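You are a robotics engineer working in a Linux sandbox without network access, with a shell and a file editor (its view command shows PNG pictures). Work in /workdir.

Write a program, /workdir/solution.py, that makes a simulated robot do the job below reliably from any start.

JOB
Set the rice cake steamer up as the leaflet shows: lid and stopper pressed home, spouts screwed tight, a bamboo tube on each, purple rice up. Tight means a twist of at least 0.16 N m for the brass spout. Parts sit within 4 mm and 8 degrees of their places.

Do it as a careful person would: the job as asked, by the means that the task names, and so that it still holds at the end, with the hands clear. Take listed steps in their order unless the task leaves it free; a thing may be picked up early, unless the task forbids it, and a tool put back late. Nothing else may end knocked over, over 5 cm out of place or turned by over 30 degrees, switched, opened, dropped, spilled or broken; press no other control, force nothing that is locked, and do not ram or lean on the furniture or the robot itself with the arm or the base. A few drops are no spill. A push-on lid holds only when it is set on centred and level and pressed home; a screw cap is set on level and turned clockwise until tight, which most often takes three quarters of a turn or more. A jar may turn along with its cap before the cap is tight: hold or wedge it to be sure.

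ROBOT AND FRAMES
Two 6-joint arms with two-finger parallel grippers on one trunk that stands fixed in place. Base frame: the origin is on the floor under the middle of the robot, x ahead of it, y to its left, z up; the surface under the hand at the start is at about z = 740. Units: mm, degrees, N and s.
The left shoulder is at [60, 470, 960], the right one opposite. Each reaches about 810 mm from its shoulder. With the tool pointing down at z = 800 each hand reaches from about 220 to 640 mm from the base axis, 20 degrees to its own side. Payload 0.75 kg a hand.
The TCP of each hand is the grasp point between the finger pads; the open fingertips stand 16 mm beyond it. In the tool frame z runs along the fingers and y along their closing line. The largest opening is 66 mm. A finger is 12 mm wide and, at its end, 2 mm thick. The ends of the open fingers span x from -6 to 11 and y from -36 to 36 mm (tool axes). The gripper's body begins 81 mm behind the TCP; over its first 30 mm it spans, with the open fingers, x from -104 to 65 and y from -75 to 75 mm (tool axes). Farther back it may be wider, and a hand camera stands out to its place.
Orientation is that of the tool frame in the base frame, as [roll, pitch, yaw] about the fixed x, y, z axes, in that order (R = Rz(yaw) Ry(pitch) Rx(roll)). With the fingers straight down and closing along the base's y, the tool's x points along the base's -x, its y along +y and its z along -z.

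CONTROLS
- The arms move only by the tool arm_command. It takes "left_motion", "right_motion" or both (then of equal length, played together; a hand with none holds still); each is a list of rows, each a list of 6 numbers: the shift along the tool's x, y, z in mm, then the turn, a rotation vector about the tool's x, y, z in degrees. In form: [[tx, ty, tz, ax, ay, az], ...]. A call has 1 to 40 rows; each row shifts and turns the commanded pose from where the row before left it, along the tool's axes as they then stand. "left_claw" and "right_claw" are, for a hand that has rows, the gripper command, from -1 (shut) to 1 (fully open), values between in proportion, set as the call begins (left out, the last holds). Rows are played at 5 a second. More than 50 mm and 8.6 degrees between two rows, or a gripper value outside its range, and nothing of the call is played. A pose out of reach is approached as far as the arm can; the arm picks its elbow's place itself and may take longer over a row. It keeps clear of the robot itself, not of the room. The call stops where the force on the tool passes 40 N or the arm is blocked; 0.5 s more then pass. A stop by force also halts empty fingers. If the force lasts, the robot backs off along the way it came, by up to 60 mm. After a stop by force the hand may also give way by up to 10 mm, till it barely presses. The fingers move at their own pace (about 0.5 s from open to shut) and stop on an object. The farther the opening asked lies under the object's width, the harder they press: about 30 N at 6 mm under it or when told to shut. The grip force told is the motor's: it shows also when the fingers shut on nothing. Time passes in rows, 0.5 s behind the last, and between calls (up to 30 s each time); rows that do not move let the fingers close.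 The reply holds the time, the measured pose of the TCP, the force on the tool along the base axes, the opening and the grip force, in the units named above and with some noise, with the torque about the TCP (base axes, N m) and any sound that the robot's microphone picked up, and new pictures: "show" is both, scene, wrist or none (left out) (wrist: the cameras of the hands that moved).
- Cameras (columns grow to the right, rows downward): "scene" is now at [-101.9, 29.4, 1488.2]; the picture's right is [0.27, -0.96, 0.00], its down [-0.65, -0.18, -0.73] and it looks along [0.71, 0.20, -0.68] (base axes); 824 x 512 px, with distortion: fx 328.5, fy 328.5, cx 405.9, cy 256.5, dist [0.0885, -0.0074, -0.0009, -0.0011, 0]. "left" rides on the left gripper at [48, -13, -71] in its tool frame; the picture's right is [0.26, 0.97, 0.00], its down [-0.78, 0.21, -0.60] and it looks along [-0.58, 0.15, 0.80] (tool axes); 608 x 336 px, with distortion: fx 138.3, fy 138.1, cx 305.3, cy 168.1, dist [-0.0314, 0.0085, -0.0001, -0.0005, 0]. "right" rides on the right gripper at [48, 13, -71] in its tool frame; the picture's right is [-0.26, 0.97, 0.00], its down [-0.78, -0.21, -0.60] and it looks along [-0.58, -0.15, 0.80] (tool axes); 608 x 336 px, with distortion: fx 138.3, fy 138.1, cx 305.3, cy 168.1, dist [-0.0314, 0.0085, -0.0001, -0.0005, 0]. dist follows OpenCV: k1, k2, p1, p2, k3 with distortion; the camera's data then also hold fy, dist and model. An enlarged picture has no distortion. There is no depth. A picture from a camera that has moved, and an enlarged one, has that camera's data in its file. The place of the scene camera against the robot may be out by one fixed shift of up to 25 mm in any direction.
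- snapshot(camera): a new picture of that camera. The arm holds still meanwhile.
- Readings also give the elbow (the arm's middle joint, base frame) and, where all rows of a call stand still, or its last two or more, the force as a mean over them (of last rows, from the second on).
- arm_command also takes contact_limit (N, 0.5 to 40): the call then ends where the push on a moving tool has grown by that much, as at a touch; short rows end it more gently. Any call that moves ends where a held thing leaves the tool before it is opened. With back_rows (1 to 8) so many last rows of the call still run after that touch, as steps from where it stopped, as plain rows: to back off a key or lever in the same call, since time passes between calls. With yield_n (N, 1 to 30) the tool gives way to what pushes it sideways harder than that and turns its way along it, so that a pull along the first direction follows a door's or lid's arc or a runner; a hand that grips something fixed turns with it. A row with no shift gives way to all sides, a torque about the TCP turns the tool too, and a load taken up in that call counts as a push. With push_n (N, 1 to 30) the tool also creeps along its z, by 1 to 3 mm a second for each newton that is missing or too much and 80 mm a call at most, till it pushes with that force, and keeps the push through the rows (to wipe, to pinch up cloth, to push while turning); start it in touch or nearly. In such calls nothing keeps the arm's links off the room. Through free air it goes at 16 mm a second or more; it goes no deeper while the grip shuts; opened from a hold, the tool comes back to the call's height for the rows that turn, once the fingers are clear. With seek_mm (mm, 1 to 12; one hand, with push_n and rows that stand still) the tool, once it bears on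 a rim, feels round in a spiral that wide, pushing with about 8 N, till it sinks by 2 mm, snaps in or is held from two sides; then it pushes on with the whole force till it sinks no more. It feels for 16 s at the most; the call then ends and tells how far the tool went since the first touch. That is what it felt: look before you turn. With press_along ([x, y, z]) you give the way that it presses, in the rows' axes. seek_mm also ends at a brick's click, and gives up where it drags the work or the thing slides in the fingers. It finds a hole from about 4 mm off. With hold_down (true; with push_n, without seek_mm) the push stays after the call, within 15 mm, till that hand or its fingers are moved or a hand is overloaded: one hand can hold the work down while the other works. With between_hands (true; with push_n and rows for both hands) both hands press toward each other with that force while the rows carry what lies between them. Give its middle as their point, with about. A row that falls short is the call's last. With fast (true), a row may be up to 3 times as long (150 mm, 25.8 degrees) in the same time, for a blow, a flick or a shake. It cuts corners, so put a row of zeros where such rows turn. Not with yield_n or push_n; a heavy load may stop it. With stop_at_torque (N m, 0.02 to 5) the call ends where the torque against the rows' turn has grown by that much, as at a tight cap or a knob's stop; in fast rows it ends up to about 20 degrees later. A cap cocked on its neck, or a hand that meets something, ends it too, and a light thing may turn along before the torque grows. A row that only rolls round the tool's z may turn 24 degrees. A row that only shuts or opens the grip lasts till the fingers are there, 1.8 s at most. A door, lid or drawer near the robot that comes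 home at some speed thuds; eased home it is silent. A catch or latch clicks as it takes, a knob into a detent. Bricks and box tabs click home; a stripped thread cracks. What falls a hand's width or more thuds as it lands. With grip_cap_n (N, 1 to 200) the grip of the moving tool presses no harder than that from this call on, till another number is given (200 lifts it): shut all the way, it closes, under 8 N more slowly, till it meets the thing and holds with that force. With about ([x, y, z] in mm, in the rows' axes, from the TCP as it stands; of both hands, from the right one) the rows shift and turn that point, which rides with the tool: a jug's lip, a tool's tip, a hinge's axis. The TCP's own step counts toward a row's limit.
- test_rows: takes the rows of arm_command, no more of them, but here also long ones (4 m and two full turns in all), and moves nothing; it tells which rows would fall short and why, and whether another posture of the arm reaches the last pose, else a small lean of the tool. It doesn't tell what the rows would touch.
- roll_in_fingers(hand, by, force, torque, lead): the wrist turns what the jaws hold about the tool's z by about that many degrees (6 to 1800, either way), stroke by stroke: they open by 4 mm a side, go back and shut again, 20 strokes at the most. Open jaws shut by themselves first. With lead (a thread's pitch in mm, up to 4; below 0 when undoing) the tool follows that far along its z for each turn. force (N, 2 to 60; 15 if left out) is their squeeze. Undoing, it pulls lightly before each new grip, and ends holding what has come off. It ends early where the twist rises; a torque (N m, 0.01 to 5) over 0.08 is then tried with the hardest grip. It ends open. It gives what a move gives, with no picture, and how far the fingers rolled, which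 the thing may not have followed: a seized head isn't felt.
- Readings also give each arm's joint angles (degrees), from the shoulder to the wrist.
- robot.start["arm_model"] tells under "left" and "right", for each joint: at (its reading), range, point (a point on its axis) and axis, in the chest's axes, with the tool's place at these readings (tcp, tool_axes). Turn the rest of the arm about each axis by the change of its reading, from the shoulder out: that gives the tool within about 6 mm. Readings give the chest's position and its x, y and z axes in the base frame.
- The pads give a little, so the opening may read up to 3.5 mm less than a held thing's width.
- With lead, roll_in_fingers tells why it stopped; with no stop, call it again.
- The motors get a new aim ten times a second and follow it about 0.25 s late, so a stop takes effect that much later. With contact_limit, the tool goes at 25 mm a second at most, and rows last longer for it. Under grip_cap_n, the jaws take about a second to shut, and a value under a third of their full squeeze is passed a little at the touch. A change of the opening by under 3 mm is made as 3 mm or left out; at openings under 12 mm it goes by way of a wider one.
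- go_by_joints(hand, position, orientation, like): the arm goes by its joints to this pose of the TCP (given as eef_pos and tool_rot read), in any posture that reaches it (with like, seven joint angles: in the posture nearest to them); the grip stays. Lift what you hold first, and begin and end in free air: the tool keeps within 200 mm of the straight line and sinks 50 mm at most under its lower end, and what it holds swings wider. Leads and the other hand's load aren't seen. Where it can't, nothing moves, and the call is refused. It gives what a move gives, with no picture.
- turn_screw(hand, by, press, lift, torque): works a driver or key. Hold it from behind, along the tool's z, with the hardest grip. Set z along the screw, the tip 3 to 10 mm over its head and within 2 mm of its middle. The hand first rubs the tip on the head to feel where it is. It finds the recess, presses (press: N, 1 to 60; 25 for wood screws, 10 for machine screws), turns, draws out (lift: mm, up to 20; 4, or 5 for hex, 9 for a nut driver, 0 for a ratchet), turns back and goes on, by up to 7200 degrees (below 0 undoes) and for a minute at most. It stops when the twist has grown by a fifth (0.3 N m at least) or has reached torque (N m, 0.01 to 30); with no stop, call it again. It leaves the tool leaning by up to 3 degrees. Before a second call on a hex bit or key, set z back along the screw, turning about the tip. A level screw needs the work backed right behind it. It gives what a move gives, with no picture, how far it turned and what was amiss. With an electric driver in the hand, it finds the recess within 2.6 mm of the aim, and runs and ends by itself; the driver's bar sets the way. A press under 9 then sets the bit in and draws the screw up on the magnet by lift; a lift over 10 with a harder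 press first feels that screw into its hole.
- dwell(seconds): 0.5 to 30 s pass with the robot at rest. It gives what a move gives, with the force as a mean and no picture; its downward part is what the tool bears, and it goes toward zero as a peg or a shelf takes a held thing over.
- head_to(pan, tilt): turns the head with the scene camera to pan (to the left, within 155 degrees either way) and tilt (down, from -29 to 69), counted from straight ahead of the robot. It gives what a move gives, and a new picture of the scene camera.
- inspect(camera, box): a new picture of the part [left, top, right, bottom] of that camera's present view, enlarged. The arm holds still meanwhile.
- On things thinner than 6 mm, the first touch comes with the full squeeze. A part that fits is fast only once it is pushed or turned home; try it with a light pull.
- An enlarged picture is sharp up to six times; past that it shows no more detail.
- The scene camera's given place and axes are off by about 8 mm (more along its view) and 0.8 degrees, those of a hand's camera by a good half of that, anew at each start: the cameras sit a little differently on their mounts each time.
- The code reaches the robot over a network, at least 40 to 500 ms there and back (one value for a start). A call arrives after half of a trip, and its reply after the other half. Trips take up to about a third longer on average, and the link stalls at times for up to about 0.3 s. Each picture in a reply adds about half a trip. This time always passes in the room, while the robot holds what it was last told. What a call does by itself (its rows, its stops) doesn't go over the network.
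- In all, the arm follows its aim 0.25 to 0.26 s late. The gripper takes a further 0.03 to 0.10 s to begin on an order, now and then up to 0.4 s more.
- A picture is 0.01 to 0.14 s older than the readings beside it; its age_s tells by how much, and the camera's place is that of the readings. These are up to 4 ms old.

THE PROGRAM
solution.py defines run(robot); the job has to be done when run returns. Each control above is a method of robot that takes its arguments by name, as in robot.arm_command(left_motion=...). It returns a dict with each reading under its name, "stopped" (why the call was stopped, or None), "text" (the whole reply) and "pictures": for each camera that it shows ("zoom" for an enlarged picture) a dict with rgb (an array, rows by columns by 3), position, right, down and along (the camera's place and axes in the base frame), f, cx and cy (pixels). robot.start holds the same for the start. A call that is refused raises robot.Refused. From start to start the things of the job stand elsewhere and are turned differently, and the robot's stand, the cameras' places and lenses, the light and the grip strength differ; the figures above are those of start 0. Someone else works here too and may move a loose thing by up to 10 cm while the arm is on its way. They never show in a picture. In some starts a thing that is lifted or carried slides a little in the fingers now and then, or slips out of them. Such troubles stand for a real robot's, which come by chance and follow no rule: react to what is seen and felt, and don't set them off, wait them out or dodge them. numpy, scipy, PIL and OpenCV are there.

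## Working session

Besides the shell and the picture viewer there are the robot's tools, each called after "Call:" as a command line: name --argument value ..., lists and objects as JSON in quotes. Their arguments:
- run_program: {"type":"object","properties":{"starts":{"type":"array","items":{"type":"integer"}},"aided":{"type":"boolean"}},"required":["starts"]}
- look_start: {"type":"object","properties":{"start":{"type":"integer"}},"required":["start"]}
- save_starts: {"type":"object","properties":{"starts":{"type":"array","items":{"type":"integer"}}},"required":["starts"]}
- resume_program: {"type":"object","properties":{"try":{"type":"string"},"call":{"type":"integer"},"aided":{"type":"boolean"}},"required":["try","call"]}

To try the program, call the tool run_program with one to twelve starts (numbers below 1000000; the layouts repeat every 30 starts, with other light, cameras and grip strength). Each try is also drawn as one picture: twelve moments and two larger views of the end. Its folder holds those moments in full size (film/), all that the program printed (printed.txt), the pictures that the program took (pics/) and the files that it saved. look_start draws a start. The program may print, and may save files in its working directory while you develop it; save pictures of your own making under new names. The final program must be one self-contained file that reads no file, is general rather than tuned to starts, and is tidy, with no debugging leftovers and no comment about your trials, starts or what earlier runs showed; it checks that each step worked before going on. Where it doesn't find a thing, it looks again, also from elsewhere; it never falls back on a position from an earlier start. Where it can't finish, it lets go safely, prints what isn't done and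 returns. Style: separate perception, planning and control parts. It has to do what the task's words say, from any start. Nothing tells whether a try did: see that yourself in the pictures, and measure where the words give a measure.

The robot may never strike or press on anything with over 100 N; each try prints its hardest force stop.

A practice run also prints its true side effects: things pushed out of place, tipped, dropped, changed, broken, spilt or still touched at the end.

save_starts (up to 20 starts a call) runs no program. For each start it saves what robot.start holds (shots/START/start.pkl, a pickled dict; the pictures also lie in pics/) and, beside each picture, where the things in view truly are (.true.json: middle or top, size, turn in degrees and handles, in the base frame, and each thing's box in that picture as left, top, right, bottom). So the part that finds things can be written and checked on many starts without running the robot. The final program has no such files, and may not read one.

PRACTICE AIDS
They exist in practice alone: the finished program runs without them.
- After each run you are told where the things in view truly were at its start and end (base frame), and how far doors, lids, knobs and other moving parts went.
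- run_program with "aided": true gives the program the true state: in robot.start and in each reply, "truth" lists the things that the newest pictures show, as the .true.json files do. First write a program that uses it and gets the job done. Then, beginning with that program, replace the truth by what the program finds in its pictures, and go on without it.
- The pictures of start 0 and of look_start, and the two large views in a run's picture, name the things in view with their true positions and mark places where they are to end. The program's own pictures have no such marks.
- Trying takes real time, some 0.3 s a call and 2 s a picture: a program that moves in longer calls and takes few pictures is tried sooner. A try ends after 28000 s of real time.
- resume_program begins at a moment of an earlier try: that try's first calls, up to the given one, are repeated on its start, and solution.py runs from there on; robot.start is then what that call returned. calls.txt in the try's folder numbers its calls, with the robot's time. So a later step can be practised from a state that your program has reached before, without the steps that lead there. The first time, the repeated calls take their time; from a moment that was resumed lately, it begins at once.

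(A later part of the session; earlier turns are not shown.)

```bash
cd /workdir; cat src/40_planning.py
```

```text
# ======================================================================== planning

PLATFORM = Block((-400, -640, 0), (190, 640, 835))      # what the arms are mounted on
HALF_WIDTH = 610.0              # the arms stay this near the robot's middle, away from any wall
PALM_MARGIN, FINGER_MARGIN, LOAD_MARGIN = 8.0, 1.0, 2.0
TRAVEL_MARGIN = 12.0            # on top of those, away from a path's ends
MOST_LEAN = 25.0                # of a tube or the lid on its way
JOINT_STEPS = np.array([1.5, 1.5, 2, 4, 4, 6])      # small enough to check a path by and to follow
HOVER, LIFT = 50.0, 40.0        # how far the hand stands back from a grasp, and how high a thing is lifted
OVER = 22.0                     # how high a carried thing arrives over the mouth of its place
STAND_OFF = 6.0                 # how high the fingertips arrive over what they are to press
PAD_MIDDLE = 3.0                # along the tool's x
UPRIGHT_REACH = 572.0           # from the shoulder, for a hand that points straight down over the lid
ALL_ROUND = np.arange(0, 360, 10)


def tool_down(heading=0.0, tilt=0.0, roll=0.0):
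    """Fingers leaning from straight down toward a heading; at roll 0 the camera is underneath."""
    return rz(heading) @ ry(180 - tilt) @ rz(roll)


class Grip:
    """A way to hold a round thing: the height on its axis, its width there, the fingers' angle to the axis
    (0: from its top), the hand's roll, and how far beyond the tool point the axis crosses the pads."""

    def __init__(self, height, width, pitch=0.0, roll=0.0, depth=0.0, spare=14.0, cost=0.0):
        self.height, self.width, self.opening, self.cost = height, width, width + spare, cost
        self.pivot = np.array([PAD_MIDDLE, 0.0, depth])
        self.tool = shift(z=height) @ tool_down(0, pitch, roll) @ shift(*-self.pivot)

    def grasps(self, thing):
        """Tool poses in the thing's frame, all round its axis."""
        return rz(bearing(-thing.pose[2, :3]) * (not thing.upright) + ALL_ROUND) @ self.tool


NUT_GRIP = Grip(10, 30, depth=11, spare=11)
GRIPS = {
    LID: [Grip(22 + pitch / 20, 27.4, pitch, depth=8, cost=pitch / 12) for pitch in (0, 15, 30, 45, 55)],
    CORK: [Grip(22, 28, pitch, roll, 8, cost=pitch / 15 + roll / 180)
           for pitch in (0, 15, 30, 45, 60, 75, 90) for roll in (0, 180)],
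    SPOUT: [Grip(25, 21.2, pitch, roll, depth, spare, pitch / 100 + (depth - 7) / 3 + (14 - spare) / 4)
            for depth, spare in ((7, 14), (10, 14), (10, 9)) for pitch in (20, 35, 50, 65, 80, 95, 110)
            for roll in (0, 180)],
    TUBE: [Grip(height, width, pitch, roll, spare=16, cost=abs(pitch - 55) / 30 + (height > 117))
           for height, width in ((100, 36.6), (134, 33)) for pitch in (55, 40, 70, 85, 25, 100) for roll in (0, 180)]}

# Grips that free an awkwardly lying thing, to lay it down elsewhere; a spout by its nut, end to end, or by its nozzle.
FREEING_GRIPS = {
    SPOUT: [*(Grip(6, 30, pitch, roll, depth, 10, abs(pitch - 102) / 30 + (depth - 9) / 2)
              for depth in (9, 11.5) for pitch in (102, 85, 120, 135, 68) for roll in (0, 180)),
            *(Grip(20, 40, pitch, roll, depth, 11, 2 + (depth - 9) / 2 + (pitch - 90) / 10)
              for depth in (9, 12) for pitch in (90, 97) for roll in (90, -90)),
            *(Grip(25, 21.2, pitch, roll, 9, 10, 1) for pitch in (102, 85, 120) for roll in (0, 180))],
    CORK: [Grip(19, 28, pitch, roll, 9, 11, abs(pitch - 90) / 30)
           for pitch in (90, 65, 115, 45, 135) for roll in (0, 180)],
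    TUBE: [Grip(height, 36.6, pitch, roll, 8, 12, abs(pitch - 90) / 30 + abs(height - 78) / 25)
           for height in (78, 53, 106) for pitch in (90, 65, 115, 45, 135) for roll in (0, 180)]}

# Where the fingertips stand before they press a thing home: over the lid beside its neck, over the stopper's top.
PRESSES = {kind: [Grip(top + STAND_OFF + pitch / 10, width, pitch, 0, 16, 6, pitch / 10)
                  for pitch in (0, 15, 30, 45, 55)]
           for kind, top, width in ((LID, LID_TOP, 32), (CORK, CORK.height, 0))}


class Place:
    """Poses at which a thing may end, on a base or on the table, and how deep it enters on the way there."""

    def __init__(self, base, poses, entry=0.0):
        self.base, self.poses, self.entry = base, poses, entry

    @property
    def targets(self):
        return self.poses if self.base is None else self.base.pose @ self.poses

    def only(self, index):
        return Place(self.base, self.poses[index:index + 1], self.entry)

    def offset(self, thing):
        """Where a thing's foot is, from the place, along the base axes."""
        return thing.pose[:3, 3] - self.targets[0, :3, 3]


class Plan:
    """How a hand takes a thing, and to which of a place's poses. With an infinite cost it counts as false."""

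    def __init__(self, cost=np.inf, hand=None, thing=None, grip=None, grasp=None, place=None, target=0):
        self.cost, self.hand, self.thing, self.grip, self.grasp = cost, hand, thing, grip, grasp
        self.place, self.target = place, target

    def __bool__(self):
        return bool(np.isfinite(self.cost))

    def __lt__(self, other):
        return self.cost < other.cost


class Planner:
    def __init__(self, world):
        self.world, self.random = world, np.random.default_rng(0)
        self.variety = 0.0      # chance added to the costs, so that a step that failed is tried another way
        self.slack = 0.0        # how much of its margins a hand may give up to get at a thing

    def distance(self, hand, centres, radii, ignore=()):
        """Least distance between a set of balls and the surroundings, for each of many sets."""
        gaps = np.minimum(np.minimum(centres[..., 2] - TABLE, HALF_WIDTH - np.abs(centres[..., 1])), 60.0 + radii)
        for thing in self.world.things:
            if not any(link is hand.held or link in ignore for link in thing.chain):
                near = norm(centres - thing.middle) < thing.kind.size + radii + 70
                if near.any():
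                    gaps[near] = np.minimum(gaps[near], thing.distance(centres[near]))
        other = self.world.hands[opposite(hand.side)]
        low, high = centres.reshape(-1, 3).min(0), centres.reshape(-1, 3).max(0)
        for centre, radius in zip(*other.balls(other.joints, other.gap)):
            if norm(centre - np.clip(centre, low, high)) < radius + 130:
                gaps = np.minimum(gaps, norm(centres - centre) - radius - 15)
        return (gaps - radii).min(-1)

    def clearance(self, hand, joints, gap, load=None, ignore=()):
        """Room beyond the margins for an arm in many postures; load is a kind and its pose in the tool."""
        room = self.distance(hand, *hand.balls(joints), ignore) - PALM_MARGIN
        palm, palm_radii = hand.balls(joints, limbs=False)
        column = np.maximum(norm(palm[..., :2] - shoulder(hand.side)[:2]) - 75, palm[..., 2] - 1020)
        room = np.minimum(room, (np.minimum(column, PLATFORM.distance(palm)) - palm_radii).min(-1) - PALM_MARGIN)
        tools, parts = hand.pose_at(joints), [(np.eye(4), finger_balls(gap), FINGER_MARGIN)]
        for T, balls, margin in parts + ([] if load is None else [(load[1], load[0].balls(), LOAD_MARGIN)]):
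            room = np.minimum(room, self.distance(hand, apply(tools @ T, balls[:, :3]), balls[:, 3], ignore) - margin)
        return room

    def cost(self, hand, tools, gap, ignore=(), margin=0.0):
        """Cost of each of many short sequences of tool poses; infinite where one cannot be done."""
        joints = hand.joints_for(tools)
        room = joint_room(joints).min(1) - min(margin, 0)
        reachable = (room > 0) & (np.abs(np.diff(joints, axis=1)).max((1, 2), initial=0) < 35)
        costs = np.full(len(tools), np.inf)
        if reachable.any():
            joints, room = joints[reachable], room[reachable]
            free = self.clearance(hand, joints, gap, ignore=ignore).min(1) - margin
            costs[reachable] = np.where(free > 0, 0, np.inf) + 3 * np.exp(-np.maximum(free, 0) / 4) \
                + 2 * np.exp(-room / 8) + np.abs(joints[:, 0, [3, 5]]).sum(1) / 200
        return costs

    def picking_costs(self, hand, tools, gap, ignore=()):
        ways = [tools @ shift(z=-HOVER), tools @ shift(z=-HOVER / 2), tools,
                shift(z=LIFT / 2) @ tools, shift(z=LIFT) @ tools]
        return self.cost(hand, np.stack(ways, 1), gap, ignore, -self.slack)

    def placing_costs(self, hand, tools, gap, entry, ignore=(), margin=0.0):
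        ways = [shift(z=entry + OVER) @ tools, shift(z=entry / 2 + OVER / 2) @ tools, tools,
                tools @ shift(z=-HOVER / 2), tools @ shift(z=-HOVER)]
        return self.cost(hand, np.stack(ways, 1), gap, ignore, margin)

    def plan(self, hand, thing, place=None, grips=None, ignore=()):
        """The cheapest grasp with which a thing can be taken and then put at a place."""
        best = Plan()
        for grip in grips or GRIPS[thing.kind]:
            if grip.cost >= best.cost:
                continue
            grasps = grip.grasps(thing)
            costs = self.picking_costs(hand, thing.pose @ grasps, grip.opening, ignore)
            costs += grip.cost + self.variety * (self.random.random(len(costs)) + self.random.random())
            grasps, costs = grasps[costs < best.cost], costs[None, costs < best.cost]
            if place is not None and len(grasps):
                tools = (place.targets[:, None] @ grasps).reshape(-1, 4, 4)
                _, first, index = np.unique(tools.round(2).reshape(-1, 16), True, True, axis=0)
                moved = [thing.chain[-1] if thing.fitted else thing, *ignore]
                placing = self.placing_costs(hand, tools[first], grip.opening, place.entry, moved)
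                costs = costs + placing[index].reshape(len(place.poses), -1)
            if len(grasps):
                target, grasp = np.unravel_index(costs.argmin(), costs.shape)
                best = min(best, Plan(costs.min(), hand, thing, grip, grasps[grasp], place, target))
        return best

    def next_move(self, hand, things, place, grips=None):
        """The next move toward having one of some things at a place; with smaller margins only if it must be."""
        for slack in (0.0, 1.5, 3.0, 4.5):
            self.slack = slack
            plan = self.first_move(hand, things, place, grips)
            if plan:
                break
        self.slack = 0.0
        return plan

    def first_move(self, hand, things, place, grips):
        """A plan that takes one of some things toward a place, or else one that clears the way for that."""
        def toward(candidates, ignore):
            return min(self.plan(hand, thing, place, grips, ignore) for thing in candidates) \
                or min(self.lay_better(hand, thing, place, ignore) for thing in candidates)

        tubes = [tube for tube in self.world.all(TUBE) if not tube.fitted and tube not in things]
        for count in range(len(tubes) + 1):
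            options = [(plan, aside) for aside in itertools.combinations(tubes, count)
                       if (plan := toward(things, aside))]
            for plan, aside in sorted(options, key=lambda option: option[0].cost + 5 * (option[0].place is not place)):
                moves = [self.clear_away(tube, plan, lambda: toward([plan.thing], set(aside) - {tube}))
                         for tube in aside]
                if move := min(moves, default=plan):
                    return move
        return Plan()

    def lay_better(self, hand, thing, place, ignore):
        """A plan that moves a thing to where it can be taken to its place from."""
        grips = None if thing.upright else FREEING_GRIPS.get(thing.kind)
        if thing.kind is LID or not self.plan(hand, thing, None, grips, ignore):
            return Plan()
        targets = self.aside(hand, thing, thing.pose, ignore=ignore)
        if not thing.upright:
            facing = bearing(targets[:, :3, 2]) - bearing(shoulder(hand.side) - targets[:, :3, 3])
            targets = targets[np.abs(wrap(facing)) < 125]
        return self.move_so_that(hand, thing, targets, grips, ignore,
                                 lambda: self.plan(hand, thing, place, None, ignore))

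    def clear_away(self, tube, plan, sequel):
        """A plan that moves a tube out of the way of another plan."""
        avoid = [spout.middle for spout in self.world.all(SPOUT) if spout.parent is None]
        avoid += [*apply(plan.thing.pose @ plan.grasp, on_axis(-90, -180)), plan.place.targets[plan.target, :3, 3]]
        return self.move_so_that(plan.hand, tube, self.aside(plan.hand, tube, tube.pose, avoid), None, (), sequel)

    def move_so_that(self, hand, thing, targets, grips, ignore, sequel):
        """A plan that moves a thing to one of some targets, after which the sequel has a plan too."""
        for _ in range(8):
            plan = self.plan(hand, thing, Place(None, targets), grips, ignore) if len(targets) else Plan()
            if not plan:
                break
            target, was = targets[plan.target], (thing.T, thing.parent)
            thing.T, thing.parent = target, None
            possible = sequel()
            thing.T, thing.parent = was
            middles = apply(targets, on_axis(thing.kind.height / 2))[:, 0]
            same = norm(middles - middles[plan.target]) < 5
            if possible:
                plan.place, plan.target = Place(None, targets[same] if thing.upright else target[None]), 0
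                return plan
            targets = targets[~same]
        return Plan()

    def aside(self, hand, thing, rest, avoid=(), ignore=()):
        """Poses at free spots in which a thing rests as it does at another pose."""
        middle = apply(rest, on_axis(thing.kind.height / 2))[0]
        standing = abs(rest[2, 2]) > 0.9 or thing.kind.lying is None
        level = thing.kind.height / 2 if standing else thing.kind.lying[1]
        spots = self.free_spots(hand, thing, thing.kind.radius if standing else thing.kind.size, avoid, ignore)
        return (shift(*spots.T)[:, None] @ rz(ALL_ROUND[::2]) @ shift(*(level * UP - middle)) @ rest).reshape(-1, 4, 4)

    def viewpoint(self, hand, point):
        """A tool pose, well clear of everything, from which the hand's camera sees a point; or None."""
        headings, tilts, aside = combinations(np.arange(0, 360, 20), [0, 20, 40], [20, 90, 160])
        tools = shift(*point) @ tool_down(headings, tilts) @ shift(x=aside, z=-230.0)
        costs = self.cost(hand, tools[:, None], FULL_GAP, margin=35) + np.abs(aside - 90) / 100 + tilts / 50
        costs += self.variety * self.random.random(len(costs))
        around = point + apply(rz(np.arange(0, 360, 45)), [[20, 0, 10]])[:, 0]
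        for i in np.flatnonzero(np.isfinite(costs)):
            eye = (tools[i] @ hand.camera.T)[:3, 3]
            costs[i] += 5 * np.any([thing.hides(around, eye) for thing in self.world.all(TUBE, BOILER)], 0).mean()
        return tools[costs.argmin()] if np.isfinite(costs.min()) else None

    def inside_table(self, spots):
        """How far some places lie inside the part of the table that the trays and the boiler prove to be there."""
        known = [apply(tray.pose, np.array(combinations([-120, 120], [-135, 135], [0])).T)
                 for tray in self.world.all(*FLAT)]
        known += [boiler.middle + 75 * rz(ALL_ROUND)[:, :3, 0] for boiler in self.world.all(BOILER)]
        sides = ConvexHull(np.vstack(known)[:, :2]).equations
        return -(spots[:, :2] @ sides[:, :2].T + sides[:, 2]).max(1)

    def free_spots(self, hand, thing, radius, avoid, ignore, count=8):
        """Level places with room all round where a thing can be put aside, if it can be, far from some points."""
        spots = self.world.floor(floor_grid(15))
        spots = spots[(self.inside_table(spots) > 25) & (spots[:, 2] < TABLE + 10)]
        costs = np.abs(norm(spots[:, :2] - shoulder(hand.side)[:2]) - 430) / 100
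        for other in self.world.things:
            if other is not thing and other not in ignore:
                room = other.distance(spots + 40 * UP if other.kind is BOILER else spots + 10 * UP) - radius
                if other.kind in FLAT:
                    room = np.min([piece.distance(apply(inv(other.pose), spots + 8 * UP))
                                   for piece in other.kind.pieces if type(piece) is not Block], 0) - radius + 15
                costs += np.where(room > 22, 0, np.inf) + 3 * np.exp(-room / 40) * (other.kind not in FLAT)
        for point in avoid:
            costs += 8 * np.exp(-(norm(spots[:, :2] - point[:2]) / 100) ** 2)
        chosen = []
        for i in np.argsort(costs)[:np.isfinite(costs).sum()]:
            if len(chosen) < count and all(norm(spots[i] - s) > 35 for s in chosen):
                chosen.append(spots[i])
        return np.reshape(chosen, (-1, 3))

    def boiler_move(self, studs):
        """The shortest free slide of the boiler that brings the studs into the left arm's reach, and its cost."""
        boiler, moves = self.world.one(BOILER), floor_grid(6, (-150, -150), (151, 151))
        far = norm(studs[:, None, :2] + moves - shoulder("left")[:2]).max(0)
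        ends = np.c_[boiler.middle[:2] + moves, np.full(len(moves), TABLE + 8)]
        costs = norm(moves) / 40 + np.maximum(far - UPRIGHT_REACH + 10, 0) / 3 \
            + np.maximum(norm((ends - shoulder("right"))[:, :2]) - 670, 0) / 20 \
            + np.maximum(60 - self.inside_table(ends), 0) / 2
        start = ends[norm(moves).argmin()]
        for other in self.world.things:
            if boiler not in other.chain and other.kind is not LID:
                needed = min(BOILER.radius + (10 if other.kind in FLAT else 50), other.distance(start[None])[0] - 1)
                for share in (0.5, 1.0):
                    costs[other.distance(start + share * (ends - start)) < needed] = np.inf
        return moves[costs.argmin()], costs.min()

    def route(self, hand, goal, gap):
        """A free path in joint space from where the arm is to a goal. Near its ends it may be as tight as they are."""
        ends = np.array([hand.joints, goal])
        load = None if hand.held is None else (hand.held.kind, inv(hand.pose) @ hand.held.pose)
        tools, rooms = hand.pose_at(ends), np.maximum(self.clearance(hand, ends, gap, load), -10)

        def level(joints):
            if load is None or load[0] in (SPOUT, CORK):
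                return np.ones(joints.shape[:-1], bool)
            return lean(hand.pose_at(joints) @ load[1]) < lean(tools @ load[1]).max() + MOST_LEAN

        def free(joints, widening):
            poses = hand.pose_at(joints)[:, None]
            away = norm(poses[..., :3, 3] - tools[:, :3, 3]) + 100 * norm(poses[..., :3, 0] - tools[:, :3, 0])
            needed = np.minimum(TRAVEL_MARGIN, (rooms - 2 + widening * away).min(1))
            return level(joints) & (self.clearance(hand, joints, gap, load) >= needed)

        for widening in (0.15, 0.07, 0.03):
            stops = self.stops(hand, ends)
            stops = np.vstack([ends, stops[free(stops, widening)]])
            path = shortest_path(stops, level((stops[:, None] + stops) / 2), lambda leg: free(leg, widening).all())
            if path is not None:
                return path
        raise Setback(f"no free path for the {hand.side} arm")

    def stops(self, hand, ends, count=500):
        """Postures by way of which a path may lead: drawn back from its ends, or higher up between them."""
        tools, (backs, rises) = hand.pose_at(ends), combinations([0, 40, 90, 150], [0, 50, 110, 200])
        drawn = (shift(z=rises[1:]) @ tools[:, None] @ shift(z=-backs[1:])).reshape(-1, 4, 4)
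        shares = self.random.random(count)
        spread = rz(self.random.uniform(0, 360, count)) @ tools[np.round(shares).astype(int)]
        spread[:, :3, 3] = np.outer(1 - shares, tools[0, :3, 3]) + np.outer(shares, tools[1, :3, 3]) \
            + self.random.normal(90 * UP, 70, (count, 3))
        shares, swings = combinations(np.linspace(0, 1, 5), [7, 15, 25, 35])
        swung = ends[0] + np.outer(shares, ends[1] - ends[0]) - np.outer(swings, np.eye(6)[1])
        joints = np.vstack([swung, hand.joints_for(np.vstack([drawn, spread]))])
        return joints[joint_room(joints) > 0][:180]


def shortest_path(stops, linked, free):
    """The shortest path from the first posture to the second by way of the others, in small steps; or None.
    A leg is checked only once a shortest path uses it."""
    lengths, legs = np.where(linked, norm((stops[:, None] - stops) / JOINT_STEPS) + 5, np.inf), {}
    for _ in range(500):
        following, at, path = dijkstra(lengths, indices=1, return_predecessors=True)[1], 0, [stops[:1]]
        if following[0] < 0:
            break
        for _ in stops:
            leg = at, following[at]
            if leg not in legs:
                steps = 1 + int(np.abs((stops[leg[1]] - stops[at]) / JOINT_STEPS).max())
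                legs[leg] = np.linspace(*stops[list(leg)], steps + 1)[1:]
                if not free(legs[leg]):
                    lengths[leg] = lengths[leg[::-1]] = np.inf
                    break
            path.append(legs[leg])
            at = leg[1]
            if at == 1:
                return np.vstack(path)
    return None
```

```bash
cd /workdir; cat src/50_control.py; cat dev/drop.py dev/full.py
```

```text
# ========================================================================= control

def claw_for(gap):
    return float(np.clip(2 * gap / FULL_GAP - 1, -1, 1))


class Arm:
    """Drives one soft arm. The aim is set ahead of the wanted posture by the joints' sag and friction."""
    FRICTION = np.array([0.2, 1.07, 0.52, 0.25, 0.3, 0.33])     # degrees of lag in either direction
    SAG = np.array([0, -0.19, -0.08, 0, 0, 0])                  # degrees per N m of the arm's weight
    STIFFNESS = np.array([4.0, 4.9, 7.5, 3.0, 3.2, 0.28])       # N m per degree
    WRIST = [3, 4]

    def __init__(self, robot, world, side):
        self.robot, self.world, self.side, self.hand = robot, world, side, world.hands[side]
        self.aim, self.aim_known = self.hand.posture.q + self.sag(self.hand.posture.q), False
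        self.lag = np.array([-self.FRICTION, self.FRICTION])     # learnt lag when going back and forth

    def sag(self, q):
        return self.SAG * gravity_torques(self.side, q)

    def reading(self, name):
        return np.array(self.world.reply[f"{self.side}_{name}"])

    @property
    def lead(self):
        """How far the aim has to leave its resting place before a joint follows."""
        return (self.lag[1] - self.lag[0]) / 2

    def point(self, local):
        return apply(self.hand.pose, [local])[0]

    def resting_aim(self, q):
        return q + self.sag(q) + self.lag.mean(0)

    def as_read(self, joints):
        return joints - self.hand.posture.deviation(joints)

    def anchor(self):
        """Sets the aim anew where it is not known exactly. The hand has to be in free air."""
        self.aim, self.aim_known = self.resting_aim(self.hand.posture.q), True
        T, q = tool_pose(self.side, self.aim), self.aim * np.where(np.isin(range(6), (0, 3, 5)), -SIDES[self.side], 1)
        self.world.note(self.robot.go_by_joints(
            hand=self.side, position=T[:3, 3].tolist(), like=np.insert(q, 2, 0).tolist(),
            orientation=Rotation.from_matrix(T[:3, :3]).as_euler("xyz", degrees=True).tolist()))

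    def play(self, aims, gap=None, **options):
        """Plays aims (joint angles), five a second; gives the reason if the robot stopped early."""
        rows, ends = [], []
        for aim in aims:
            last = ends[-1] if ends else self.aim
            step = to_step(inv(tool_pose(self.side, last)) @ tool_pose(self.side, aim))
            count = 1 + int(max(norm(step[:3]) / 46, norm(step[3:]) / 8, np.abs(aim - last).max() / 8))
            for end in np.linspace(last, aim, count + 1)[1:]:
                rows.append(to_step(inv(tool_pose(self.side, last)) @ tool_pose(self.side, end)).tolist())
                ends.append(last := end)
        if gap is not None:
            options[self.side + "_claw"] = claw_for(gap)
        size = int(np.ceil(len(rows) / np.ceil(len(rows) / 40)))
        for first in range(0, len(rows), size):
            reply = self.robot.arm_command(**{self.side + "_motion": rows[first:first + size]}, **options)
            self.world.note(reply)
            if reply["stopped"]:
                self.aim, self.aim_known = self.resting_aim(self.hand.posture.q), False
                return reply["stopped"]
            self.aim = ends[first:first + size][-1]
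        return None

    def follow(self, path, speed=150.0, gap=None, learn=True):
        """Runs along true joint postures at about that speed, and comes to rest without pressing."""
        start = self.hand.posture.q
        path = self.timed(np.array([start] + [self.as_read(joints) for joints in path]), speed)
        ways = np.clip(np.diff(path, axis=0) * (len(path) - 1) / (0.12 * self.lead), -1, 1)
        aims = [self.resting_aim(q) + way * self.lead for q, way in zip(path[1:], ways)]
        stopped = self.play(aims + [aims[-1], self.resting_aim(path[-1])], gap)
        if stopped:
            raise Setback(f"the {self.side} arm was stopped: {stopped}")
        if learn and self.aim_known:
            moved = (np.abs(ways[-1]) == 1) & (np.abs(path[-1] - start) > 0.15 * self.lead)
            short = np.clip(0.6 * (path[-1] - self.hand.posture.q), -0.3, 0.3)
            self.lag[(ways[-1] > 0).astype(int), range(6)] += moved * short
            self.lag[1] = np.maximum(self.lag[1], self.lag[0] + 0.4 * self.FRICTION)

    def timed(self, path, speed):
        """Resamples a path at five postures a second, easing in and out."""
        tools = tool_pose(self.side, path)
        lengths = np.max([norm(np.diff(tools[:, :3, 3], axis=0)), 4.5 * np.abs(np.diff(path, axis=0)).max(1)], 0)
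        along = np.r_[0, np.cumsum(lengths + 1e-6)]
        count = int(along[-1] / (speed / 5))
        count += 1 + min(3, count + int(along[-1] > 4))
        paces = np.minimum(np.minimum(np.arange(count) + 1, count - np.arange(count)), 3)
        stations = np.r_[0, np.cumsum(paces)] / paces.sum() * along[-1]
        return np.array([np.interp(stations, along, column) for column in path.T]).T

    def straight_path(self, T):
        step = to_step(inv(self.hand.pose) @ T)
        path = self.hand.joints_for(between(self.hand.pose, T, 2 + int(max(norm(step[:3]) / 5, norm(step[3:]) / 2))))
        if joint_room(path).min() < min(joint_room(self.hand.joints) - 1, -8) or path[:, 2].min() < 15 \
                or np.abs(np.diff(path, axis=0, prepend=[self.hand.joints])).max() > 30:
            raise Setback(f"out of the {self.side} arm's reach")
        return path

    def line(self, T, speed=60.0, gap=None, learn=True):
        self.follow(self.straight_path(T), speed, gap, learn)

    def settle(self, T, tolerance=1.5):
        """Goes to a nearby pose in free air and corrects until it is reached."""
        for _ in range(4):
            step = to_step(inv(self.hand.pose) @ T)
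            if norm(step[:3]) < tolerance and norm(step[3:]) < tolerance:
                break
            self.line(T, 40)

    def bend(self, joints, free, point, wanted, axes=(0, 1)):
        """Changes only some joints, so that a point of the tool frame gets to a place along some base axes."""
        steps, axes = np.eye(6)[free], list(axes)
        for _ in range(2):
            places = apply(self.hand.pose_at(np.vstack([joints, joints + steps])), [point])[:, 0, axes]
            J, error = (places[1:] - places[0]).T, wanted[axes] - places[0]
            joints = joints + np.linalg.solve(J.T @ J + 0.3 * np.eye(len(free)), J.T @ error) @ steps
        return joints

    def trim(self, point, wanted, tolerance=0.4):
        """Brings a point of the tool frame over a place by the wrist, whose joints hardly stick."""
        for _ in range(5):
            if norm((wanted - self.point(point))[:2]) < tolerance:
                break
            step = self.bend(self.hand.joints, self.WRIST, point, wanted) - self.hand.joints
            self.play([self.aim + np.clip(0.85 * step, -1, 1)])

    def dip(self, point, wanted, tolerance=1.0):
        """Lowers or raises a point of the tool frame to a place, step by step, or until it meets something.
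        The elbow, whose play would lead it aside, keeps its aim."""
        start, unloaded, shoulder_only = self.point(point)[2], self.reading("force")[2], np.eye(6)[1]
        way, asked = np.sign(wanted[2] - start), 0.0
        for _ in range(12):
            height = self.point(point)[2]
            behind, resistance = asked - way * (height - start), way * (unloaded - self.reading("force")[2])
            if way * (wanted[2] - height) < tolerance or behind > 14 or (behind > 3 and resistance > 5):
                break
            rise = min(abs(wanted[2] - height), 6.0)
            station = np.r_[wanted[:2], height + way * rise]
            step = self.bend(self.hand.joints, [1, *self.WRIST], point, station, (0, 1, 2)) - self.hand.joints
            taut = self.aim - way * self.lead * shoulder_only * (asked == 0)
            self.play([taut + step / 2, taut + step, taut + step])
            asked += rise
        if asked:
            self.play([self.aim + (self.resting_aim(self.hand.posture.q) - self.aim) * shoulder_only])

    def swivel(self, point, rolls, offsets=0.0, **options):
        """Rolls the tool about a point of its frame, and moves that point sideways, by the wrist alone."""
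        start, stations = self.hand.joints, self.point(point) + np.zeros((len(rolls), 3)) + offsets
        path = np.array([self.bend(start + roll * np.eye(6)[5], self.WRIST, point, station)
                         for roll, station in zip(rolls, stations)]) - start
        leads = self.lead * np.clip(np.diff(path, axis=0, prepend=0) / 0.03, -1, 1) * np.isin(range(6), self.WRIST)
        return self.play([*(self.aim + path + leads), self.aim + path[-1], self.aim + path[-1]], **options)

    def roll_to(self, point, angle):
        """Rolls the last joint to an angle, about a point of the tool frame."""
        by = angle - self.hand.posture.q[5]
        self.swivel(point, np.linspace(0, by, 2 + int(abs(by) / 7.5))[1:])

    def stir(self, point, radius):
        """Moves a point of the tool frame round a level spiral and back to its middle."""
        phase = np.linspace(0, 1, 33)[1:]
        radii = radius * np.minimum(phase / 0.6, np.minimum(1, (1 - phase) / 0.1))
        self.swivel(point, 0 * phase, radii[:, None] * rz(1080 * phase)[:, :3, 0])

    def press(self, force):
        """Pushes straight down with a force on what the hand bears on; gives the reason if the robot stopped."""
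        frames = joint_frames(self.side, self.hand.joints)
        twists = joint_torques(frames, frames[-1][:3, 3], -force * UP) / self.STIFFNESS
        aim = self.resting_aim(self.hand.posture.q) + twists + np.clip(2 * twists, -self.lead, self.lead)
        return self.play([*np.linspace(self.aim, aim, 4)[1:], aim, aim, aim])

    def relax(self):
        self.play(np.linspace(self.aim, self.resting_aim(self.hand.posture.q), 3)[1:])

    def grip(self, gap):
        self.play([self.aim] * 3, gap)
        return self.hand.gap

import collections
_carry=Worker.carry; COUNT=collections.Counter(); INJ={}
def carry(s,place):
    if not COUNT:
        rng=np.random.default_rng(int(abs(LOG[0].start['left_eef_pos'][0]*10+LOG[0].start['right_eef_pos'][1]*1000)))
        INJ['spout',int(rng.integers(1,6))]=rng.uniform(.3,1); INJ['tube',int(rng.integers(1,4))]=rng.uniform(0,1)**2
        INJ[('lid','stopper')[int(rng.integers(2))],1]=rng.uniform(0,1); say('INJECT',INJ)
    k=s.hand.held.kind.name; COUNT[k]+=1
    if (k,COUNT[k]) in INJ:
        pl=place.only(s.placing_costs(place).argmin()); path=s.route(s.over(pl,pl.entry+OVER))
        s.arm.follow(path[:int(len(path)*INJ[k,COUNT[k]])+2]); where=s.hand.held.middle.round()
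        s.arm.grip(s.grip.opening+10); time.sleep(1); s.arm.grip(0)
        raise Setback(f'injected drop of the {k} at {where}')
    return _carry(s,place)
Worker.carry=carry
Job.MOST_SETBACKS=10; _sig.alarm(5000)
def brief(w):
    return ' '.join(f"{t.kind.name[:3]}{np.round(t.middle).astype(int).tolist()}l{lean(t.pose):.0f}{'F' if t.fitted else ''}{'?' if t.guessed else ''}".replace(' ','') for t in w.things)
def wrapm(cls,name,after=None,before=None):
    f=getattr(cls,name)
    def g(s,*a,**k):
        if before: before(s,*a,**k)
        r=f(s,*a,**k)
        if after: after(s,r,*a,**k)
        return r
    setattr(cls,name,g)
_print=print
def print(*a): _print(f'[{LOG[0].n}]',*a); say('PRINT',*a)
def off(s,place,thing=None): return np.round(place.offset(thing or s.hand.held),1)
wrapm(Job,'advance',before=lambda s: (say('STEP real %.0f'%(time.time()-T0),brief(s.world)),checkpoint('job',s)))
wrapm(Job,'take_stock',after=lambda s,r: say('STOCK',brief(s.world)))
wrapm(Worker,'take',before=lambda s,p: say('TAKE',s.side,p.thing.kind.name,p.thing.middle,f"cost {p.cost:.1f} pitch {180-lean(p.grip.tool):.0f} roll {int(p.grip.tool[2,0]>0)} h {p.grip.height} aux {p.place is not None and p.place.base is None}"),after=lambda s,r,p: say('TOOK gap',s.hand.gap))
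wrapm(Worker,'see_hold',after=lambda s,r: (say('HOLD',r,'gap',s.hand.gap,np.round(apply(s.in_hand(),on_axis(s.grip.height))[0],1),'axis',np.round(s.in_hand()[:3,2],2)),versus(s.world,[s.hand.held])))
wrapm(Worker,'align',after=lambda s,r,p: say('ALIGNED',off(s,p),'lean %.1f'%lean(s.hand.held.pose)))
wrapm(Arm,'dip',after=lambda s,r,p,w,*a: say('DIP err',np.round(s.point(p)-w,1),'F',s.reading('force')))
wrapm(Worker,'press_home',before=lambda s,t: say('PRESS_HOME',t.kind.name))
wrapm(Worker,'carry',after=lambda s,r,p: say('BROUGHT',off(s,r),'lean %.1f'%lean(s.hand.held.pose),'q',np.round(s.hand.joints)))
wrapm(Worker,'lower',after=lambda s,r,p,h: say('LOWERED to',h,off(s,p),'F',s.arm.reading('force')))
wrapm(Worker,'insert',after=lambda s,r,p,*a: say('INSERTED',off(s,p,r)))
wrapm(Arm,'stir',after=lambda s,r,*a: state(s,'STIR'))
wrapm(Arm,'swivel',after=lambda s,r,p,rolls,*a,**k: k and state(s,f'ROLL {s.hand.posture.q[5]:.1f} {k} {bool(r)}'))
wrapm(Worker,'squeeze',before=lambda s,t: say('SQUEEZE',t.kind.name,np.round(apply(inv(s.hand.pose)@t.pose,on_axis(s.grip.height))[0],1)))
wrapm(World,'seat',before=lambda s,t,p: (say('SEAT',t.kind.name,np.round(p.offset(t),1),'lean %.1f'%lean(t.pose)),versus(s,[t,p.base])))
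wrapm(Worker,'sight',after=lambda s,r,t,*a: versus(s.world,[t]))
T0=time.time(); _sig.alarm(3600)
_run=run
def run(robot):
    LOG[0]=robot=Log(robot)
    try:
        if RESUME: job=restore(robot.r,RESUME); job.run()
        else: _run(robot)
    except Exception: say(traceback.format_exc()); raise
    say('END real %.0f'%(time.time()-T0))
Job.MOST_SETBACKS=5
RESUME=None
```

```bash
cd /workdir; cat src/55_skills.py
```

```text
class Worker:
    """One arm's skills: going somewhere, taking a thing, and putting it in its place."""
    EMPTY = 10.0                # shut fingers that are nearer together than this hold nothing
    STROKE = 160.0              # the last joint rolls between minus and plus this angle when it screws
    # Twist (N m; the job asks for 0.16) and the push (N) that keeps the boiler from turning along, try by try.
    FINAL_STROKES = ((0.22, 8), (0.2, 11), (0.2, 5), (0.18, 8))

    def __init__(self, robot, world, planner, side):
        self.world, self.planner, self.side = world, planner, side
        self.arm, self.hand = Arm(robot, world, side), world.hands[side]
        self.grip, self.origin = None, None     # the last grip, and the pose at which its thing was taken
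        self.sure_hold = False                  # whether the held thing was last seen as it was gripped

    def route(self, T, gap=None):
        if not self.arm.aim_known:
            self.arm.anchor()
        return self.planner.route(self.hand, self.hand.joints_for(T), max(gap or 0.0, self.hand.gap))

    def travel(self, T, gap=None):
        self.arm.follow(self.route(T, gap), gap=gap)

    def approach(self, goal, thing, gap=None):
        """Travels to a goal near a thing, and makes sure on the way that the thing is still there."""
        path = self.route(goal(), gap)
        far = np.flatnonzero(norm(self.hand.pose_at(path)[:, :3, 3] - goal()[:3, 3]) > 90)
        if thing is not None and len(far) > 1:
            self.arm.follow(path[:far[-1] + 1], gap=gap)
            self.sight(thing, 30)
            path = self.route(goal(), gap)
        self.arm.follow(path, gap=gap)

    def park(self):
        """Goes out of the way and out of the scene camera's view. A held thing keeps its lean."""
        spot = shift(290, 450 * SIDES[self.side], 1060)
        if self.hand.held is None:
            T = spot @ tool_down()
        else:
            attitude = shift(*-self.hand.pose[:3, 3]) @ self.hand.pose
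            xs, headings = combinations([0, 60, 120, 180], ALL_ROUND)
            tools = spot @ shift(xs, -60 * SIDES[self.side]) @ rz(headings) @ attitude
            costs = self.planner.cost(self.hand, tools[:, None], self.hand.gap) + xs / 100
            T = tools[costs.argmin()] if np.isfinite(costs.min()) else self.hand.pose
        if norm(to_step(inv(self.hand.pose) @ T)) > 30:
            self.travel(T)

    def withdraw(self):
        """Gets clear after a setback. What is still held stays in the fingers."""
        self.arm.relax()
        if self.hand.held is not None and self.hand.gap < self.EMPTY:
            self.let_go().lost = True
        if self.hand.held is None and self.grip is not None and self.hand.gap < self.grip.opening - 3:
            self.arm.grip(self.grip.opening)
        if self.hand.held is not None or self.planner.clearance(self.hand, self.hand.joints, self.hand.gap) < 15:
            self.draw_back()
        self.park()

    def draw_back(self):
        """Draws the empty hand back along its fingers, or lifts what it holds, as far as the arm reaches."""
        away = self.hand.pose @ shift(z=-HOVER) if self.hand.held is None else shift(z=LIFT) @ self.hand.pose
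        tools = between(self.hand.pose, away, 8)
        for T in tools[joint_room(self.hand.joints_for(tools)) > -5][-1:]:
            self.arm.line(T, learn=False)

    def calibrate(self, things):
        """Learns how the arm and its camera truly stand from its own fingers and from views of some things."""
        for roll in (50, 50, -150, -50):
            if self.world.look(self.side, [self.hand.fingers], 10, least=0.8):
                break
            self.travel(self.hand.pose @ rz(roll))
        else:
            raise Setback(f"the {self.side} camera does not show its fingers")
        for thing in things:
            self.peer(thing.middle, 400)

    def peer(self, point, margin=130.0):
        """Takes the hand's camera to where it sees a point well; gives the view, if there is such a place."""
        T = self.planner.viewpoint(self.hand, point)
        if T is None:
            return None
        self.travel(T)
        view = self.world.view(self.side, point[None], margin)
        self.world.register(view, [thing for thing in self.world.all(BOILER, LID, *SMALL, *FLAT) if not thing.guessed])
        return view

    def sight(self, thing, margin=20.0):
        """Looks at a thing with the hand's camera, or else the head's. It is given up if it fits in neither."""
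        tried = False
        for name in (self.side, "scene"):
            if self.world.shown(self.world.expected_view(name), thing) > 0.25:
                tried = True
                if thing in self.world.look(name, [thing], margin, self.world.all(BOILER, LID, *SMALL)):
                    return
        if tried:
            (thing.chain[-1] if thing.fitted else thing).lost = True
            raise Setback(f"the {thing.kind.name} is not where it was")

    def in_hand(self):
        """The held thing's pose in the tool frame."""
        return inv(self.hand.pose) @ self.hand.held.pose

    def over(self, place, height):
        """The tool pose that has the held thing at some height over its place."""
        return shift(z=height) @ place.targets[0] @ inv(self.in_hand())

    def reach(self, thing, grip, grasp):
        """Brings the open fingers round a thing."""
        self.grip = grip
        self.approach(lambda: thing.pose @ grasp @ shift(z=-HOVER), thing, grip.opening)
        for back in (HOVER, HOVER / 2):
            self.arm.settle(thing.pose @ grasp @ shift(z=-back), 3.0)
            self.sight(thing)
        self.arm.line(thing.pose @ grasp)
        self.arm.settle(thing.pose @ grasp)

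    def squeeze(self, thing):
        gap = self.arm.grip(0)
        if abs(gap + 1 - self.grip.width) > 3.5:
            thing.doubt([4, 4, 1, 2, 2, 5], shift(*thing.middle))
            raise Setback(f"the fingers closed to {gap:.0f} mm on the {thing.kind.name}")

    def take(self, plan):
        """Grips a thing. If it is fitted to another, that one is held by it."""
        thing = plan.thing
        self.reach(thing, plan.grip, plan.grasp)
        self.squeeze(thing)
        self.hand.held, self.origin = thing.chain[-1] if thing.fitted else thing, thing.pose
        self.hand.held.attach(self.hand.tool)
        self.hand.held.doubt([1, 4, 1, 4, 2, 4], self.hand.pose)
        for height, sigma in ((self.grip.height, 0.3), (self.grip.height + 20, 0.5)):
            across = apply(inv(self.grip.tool), on_axis(height))[0, 1]
            self.world.expect(thing, height, 1, across, sigma, self.hand.tool)

    def lift(self):
        self.draw_back()
        self.check_hold()

    def check_hold(self):
        """Sees how the thing sits in the fingers now; it may have slid."""
        if not self.see_hold():
            raise Setback(f"the {self.hand.held.kind.name} is not as it was in the fingers")

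    def see_hold(self):
        thing, seen = self.hand.held, False
        for camera, slide, least in ((self.side, 2, 0.55), (self.side, 7, 0.0), ("scene", 2, 0.0)):
            if self.hand.gap > self.EMPTY and not seen:
                thing.doubt([slide, 0.2, slide, 0.5, 2 * slide, 0.5], self.hand.pose)
                seen = bool(self.world.look(camera, [thing], 5 * slide, least=least))
        self.sure_hold = seen and self.hand.gap > self.grip.width - 6
        return self.sure_hold

    def placing_costs(self, place):
        tools = place.targets @ inv(self.in_hand())
        return self.planner.placing_costs(self.hand, tools, self.grip.opening, place.entry, margin=-3)

    def carry(self, place):
        """Carries the held thing to over a place; gives the one of its poses that was chosen."""
        costs, goals = self.placing_costs(place), self.hand.joints_for(place.targets @ inv(self.in_hand()))
        if not np.isfinite(costs.min()):
            raise Setback(f"the {self.hand.held.kind.name} cannot be placed as it is held")
        place = place.only((costs + norm(goals - self.hand.joints) / 150).argmin())
        self.approach(lambda: self.over(place, place.entry + OVER), place.base)
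        return place

    def lower(self, place, height):
        self.arm.dip(self.in_hand()[:3, 3], place.targets[0, :3, 3] + height * UP)

    def set_down(self, place):
        """Carries the held thing to a level place and lets it go there, once it rests."""
        place = self.carry(place)
        seen = self.see_hold()
        if self.hand.gap < self.EMPTY:
            raise Setback(f"the {self.hand.held.kind.name} has left the fingers")
        if place.base is not None:
            self.sight(place.base)
        self.arm.line(self.over(place, 7 if seen else OVER), learn=False)
        self.lower(place, -1)
        thing = self.release(place)
        self.back_off()
        self.sight(thing)

    def put_aside(self):
        """Puts down what is held, in the way it rested before."""
        if self.hand.held is not None:
            targets = self.planner.aside(self.hand, self.hand.held, self.origin)
            self.set_down(Place(None, targets if len(targets) else self.origin[None]))

    def align(self, place):
        """Brings the held thing just over the mouth of its place, by sight."""
        thing, steamer = self.hand.held, self.world.group(place.base.chain[-1])
        self.check_hold()
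        self.sight(place.base)
        self.arm.line(self.over(place, place.entry + 6), learn=False)
        thing.doubt([1, 0.1, 1, 0.2, 2, 0.2], self.hand.pose)
        self.world.look(self.side, [thing], 30, steamer)
        self.world.look("scene", [place.base, thing], 15, steamer)
        self.arm.settle(self.over(place, place.entry + 5), 3.0)
        self.arm.trim(self.in_hand()[:3, 3], place.targets[0, :3, 3])

    def insert(self, place, height, slack):
        """Carries the held thing to a place and lowers it into that, to some height over it. If it sticks
        on the rim it feels round, unless it is a tube, which that would tilt in the fingers."""
        place, thing = self.carry(place), self.hand.held
        for _ in range(3):
            self.align(place)
            self.lower(place, max(height, place.entry - 5))
            for radius in (0,) if thing.kind is TUBE else (0, 3, 5):
                if radius:
                    self.arm.press(3)
                    self.arm.stir(self.in_hand()[:3, 3], radius)
                    self.arm.relax()
                if radius or place.offset(thing)[2] < place.entry - 3:
                    self.arm.dip(self.in_hand()[:3, 3], thing.pose[:3, 3] + (height - place.offset(thing)[2]) * UP)
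                if place.offset(thing)[2] <= height + slack:
                    return self.release(place, height)
            self.arm.line(shift(z=place.entry + OVER - place.offset(thing)[2]) @ self.hand.pose, learn=False)
        raise Setback(f"the {thing.kind.name} does not go in")

    def press_home(self, thing):
        """Presses on a thing with the fingertips, harder and harder, until it snaps; tells whether it is in reach."""
        plan = self.planner.plan(self.hand, thing, None, PRESSES[thing.kind])
        if not plan:
            return False
        self.reach(thing, plan.grip, plan.grasp)
        spot = apply(thing.pose, on_axis(plan.grip.height))[0]
        self.arm.trim(plan.grip.pivot, spot, 1.0)
        self.arm.dip(plan.grip.pivot, spot - (STAND_OFF + 6) * UP)
        for force in (12, 18, 23, 28, 32, 36, 42):
            if self.world.heard("snap") or self.arm.press(force):
                break
        self.arm.relax()
        self.back_off()
        return True

    def drag(self, move):
        """Slides the held boiler over the table, bearing a part of its weight."""
        boiler, start = self.hand.held, self.hand.pose
        try:
            self.arm.line(shift(*move, 6) @ start, 40, learn=False)
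            self.arm.line(shift(*move, -1) @ start, 20, learn=False)
        finally:
            self.let_go()
            boiler.put(shift(*boiler.middle[:2], TABLE) @ rz(bearing(boiler.pose[:3, 0])), [5, 5, 0.5, 0.3, 0.3, 6])

    def let_go(self, base=None):
        """In the belief, the held thing no longer rides with the hand."""
        thing, self.hand.held = self.hand.held, None
        thing.attach(base)
        return thing

    def release(self, place, height=0.0):
        """Opens the fingers; the thing drops to some height over its place and rights itself."""
        thing = self.let_go(place.base)
        drop = max(place.offset(thing)[2] - height, 0.0)
        thing.T = shift(z=-drop) @ thing.T
        thing.doubt(np.array([1.5, 1.5, 2, 3, 3, 3]) * (1 + drop / 8), shift(*thing.pose[:3, 3]))
        self.arm.grip(self.grip.opening)
        return thing

    def back_off(self):
        if self.hand.gap < self.grip.opening - 3:
            self.arm.grip(self.grip.opening)
        self.draw_back()

    def screw(self, spout, socket):
        """Turns a spout that sits between the open fingers clockwise, stroke by stroke, until it bears
        on its seat. It counts as tight only if a slow stroke with a fresh grip then meets the full twist."""
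        bears, finals = False, list(self.FINAL_STROKES)
        for _ in range(14):
            if not bears:
                bears = self.stroke(spout, socket, np.linspace(-self.STROKE, self.STROKE, 44), 0.09, 4)[0]
                continue
            if not finals:
                break
            bears, clear = self.stroke(spout, socket, np.arange(0, 36, 3) - self.STROKE, *finals.pop(0))
            if bears and self.height_on_stud(spout, socket) > 3:
                self.stroke(spout, socket, np.linspace(self.STROKE, -self.STROKE, 44), 0.5, 0)
                bears = False
            elif bears and clear:
                self.world.seat(spout, socket)
                self.back_off()
                return
        raise Setback("the spout does not get tight")

    def height_on_stud(self, spout, socket):
        self.sight(spout, 45)
        offset = socket.offset(spout)
        if norm(offset[:2]) > 4 or offset[2] > 9:
            raise Setback("the spout is not on its stud")
        return offset[2]

    def grip_nut(self, spout):
        """Shuts the fingers on the nut of a spout that stands between them; lower, if they meet its nozzle."""
        for lower in (0.0, 3.0):
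            nut = apply(spout.pose, on_axis(NUT_GRIP.height + 0.4 - lower))[0]
            for _ in range(4):
                self.arm.trim(NUT_GRIP.pivot, nut, 0.7)
                if abs(self.arm.point(NUT_GRIP.pivot) - nut)[2] < 1.4:
                    break
                self.arm.dip(NUT_GRIP.pivot, nut)
            if self.arm.grip(0) > NUT_GRIP.width - 5:
                break
            self.arm.grip(NUT_GRIP.opening)
        self.squeeze(spout)

    def stroke(self, spout, socket, angles, torque, push):
        """Grips a spout by its nut and rolls the last joint through some angles while pressing down. Tells whether
        the twist reached a torque, and whether the fingertips were clear of the lid, where they would add to it."""
        self.arm.roll_to(NUT_GRIP.pivot, angles[0])
        self.height_on_stud(spout, socket)
        self.grip_nut(spout)
        self.arm.press(push)
        stopped = self.arm.swivel(NUT_GRIP.pivot, angles[1:] - angles[0], stop_at_torque=torque)
        tips = apply(inv(socket.base.pose) @ self.hand.pose, finger_edges(self.hand.gap)[:, 0])
        self.arm.relax()
        self.arm.grip(NUT_GRIP.opening)
        if stopped:
            self.arm.anchor()
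        spout.doubt([0.3, 0.3, 1.5, 1, 1, 0], shift(*spout.middle))
        spout.chain[-1].doubt([1.5, 1.5, 0, 0, 0, 1], shift(*spout.middle))
        return "torque" in (stopped or ""), tips[:, 2].min() > LID_TOP + 2
```

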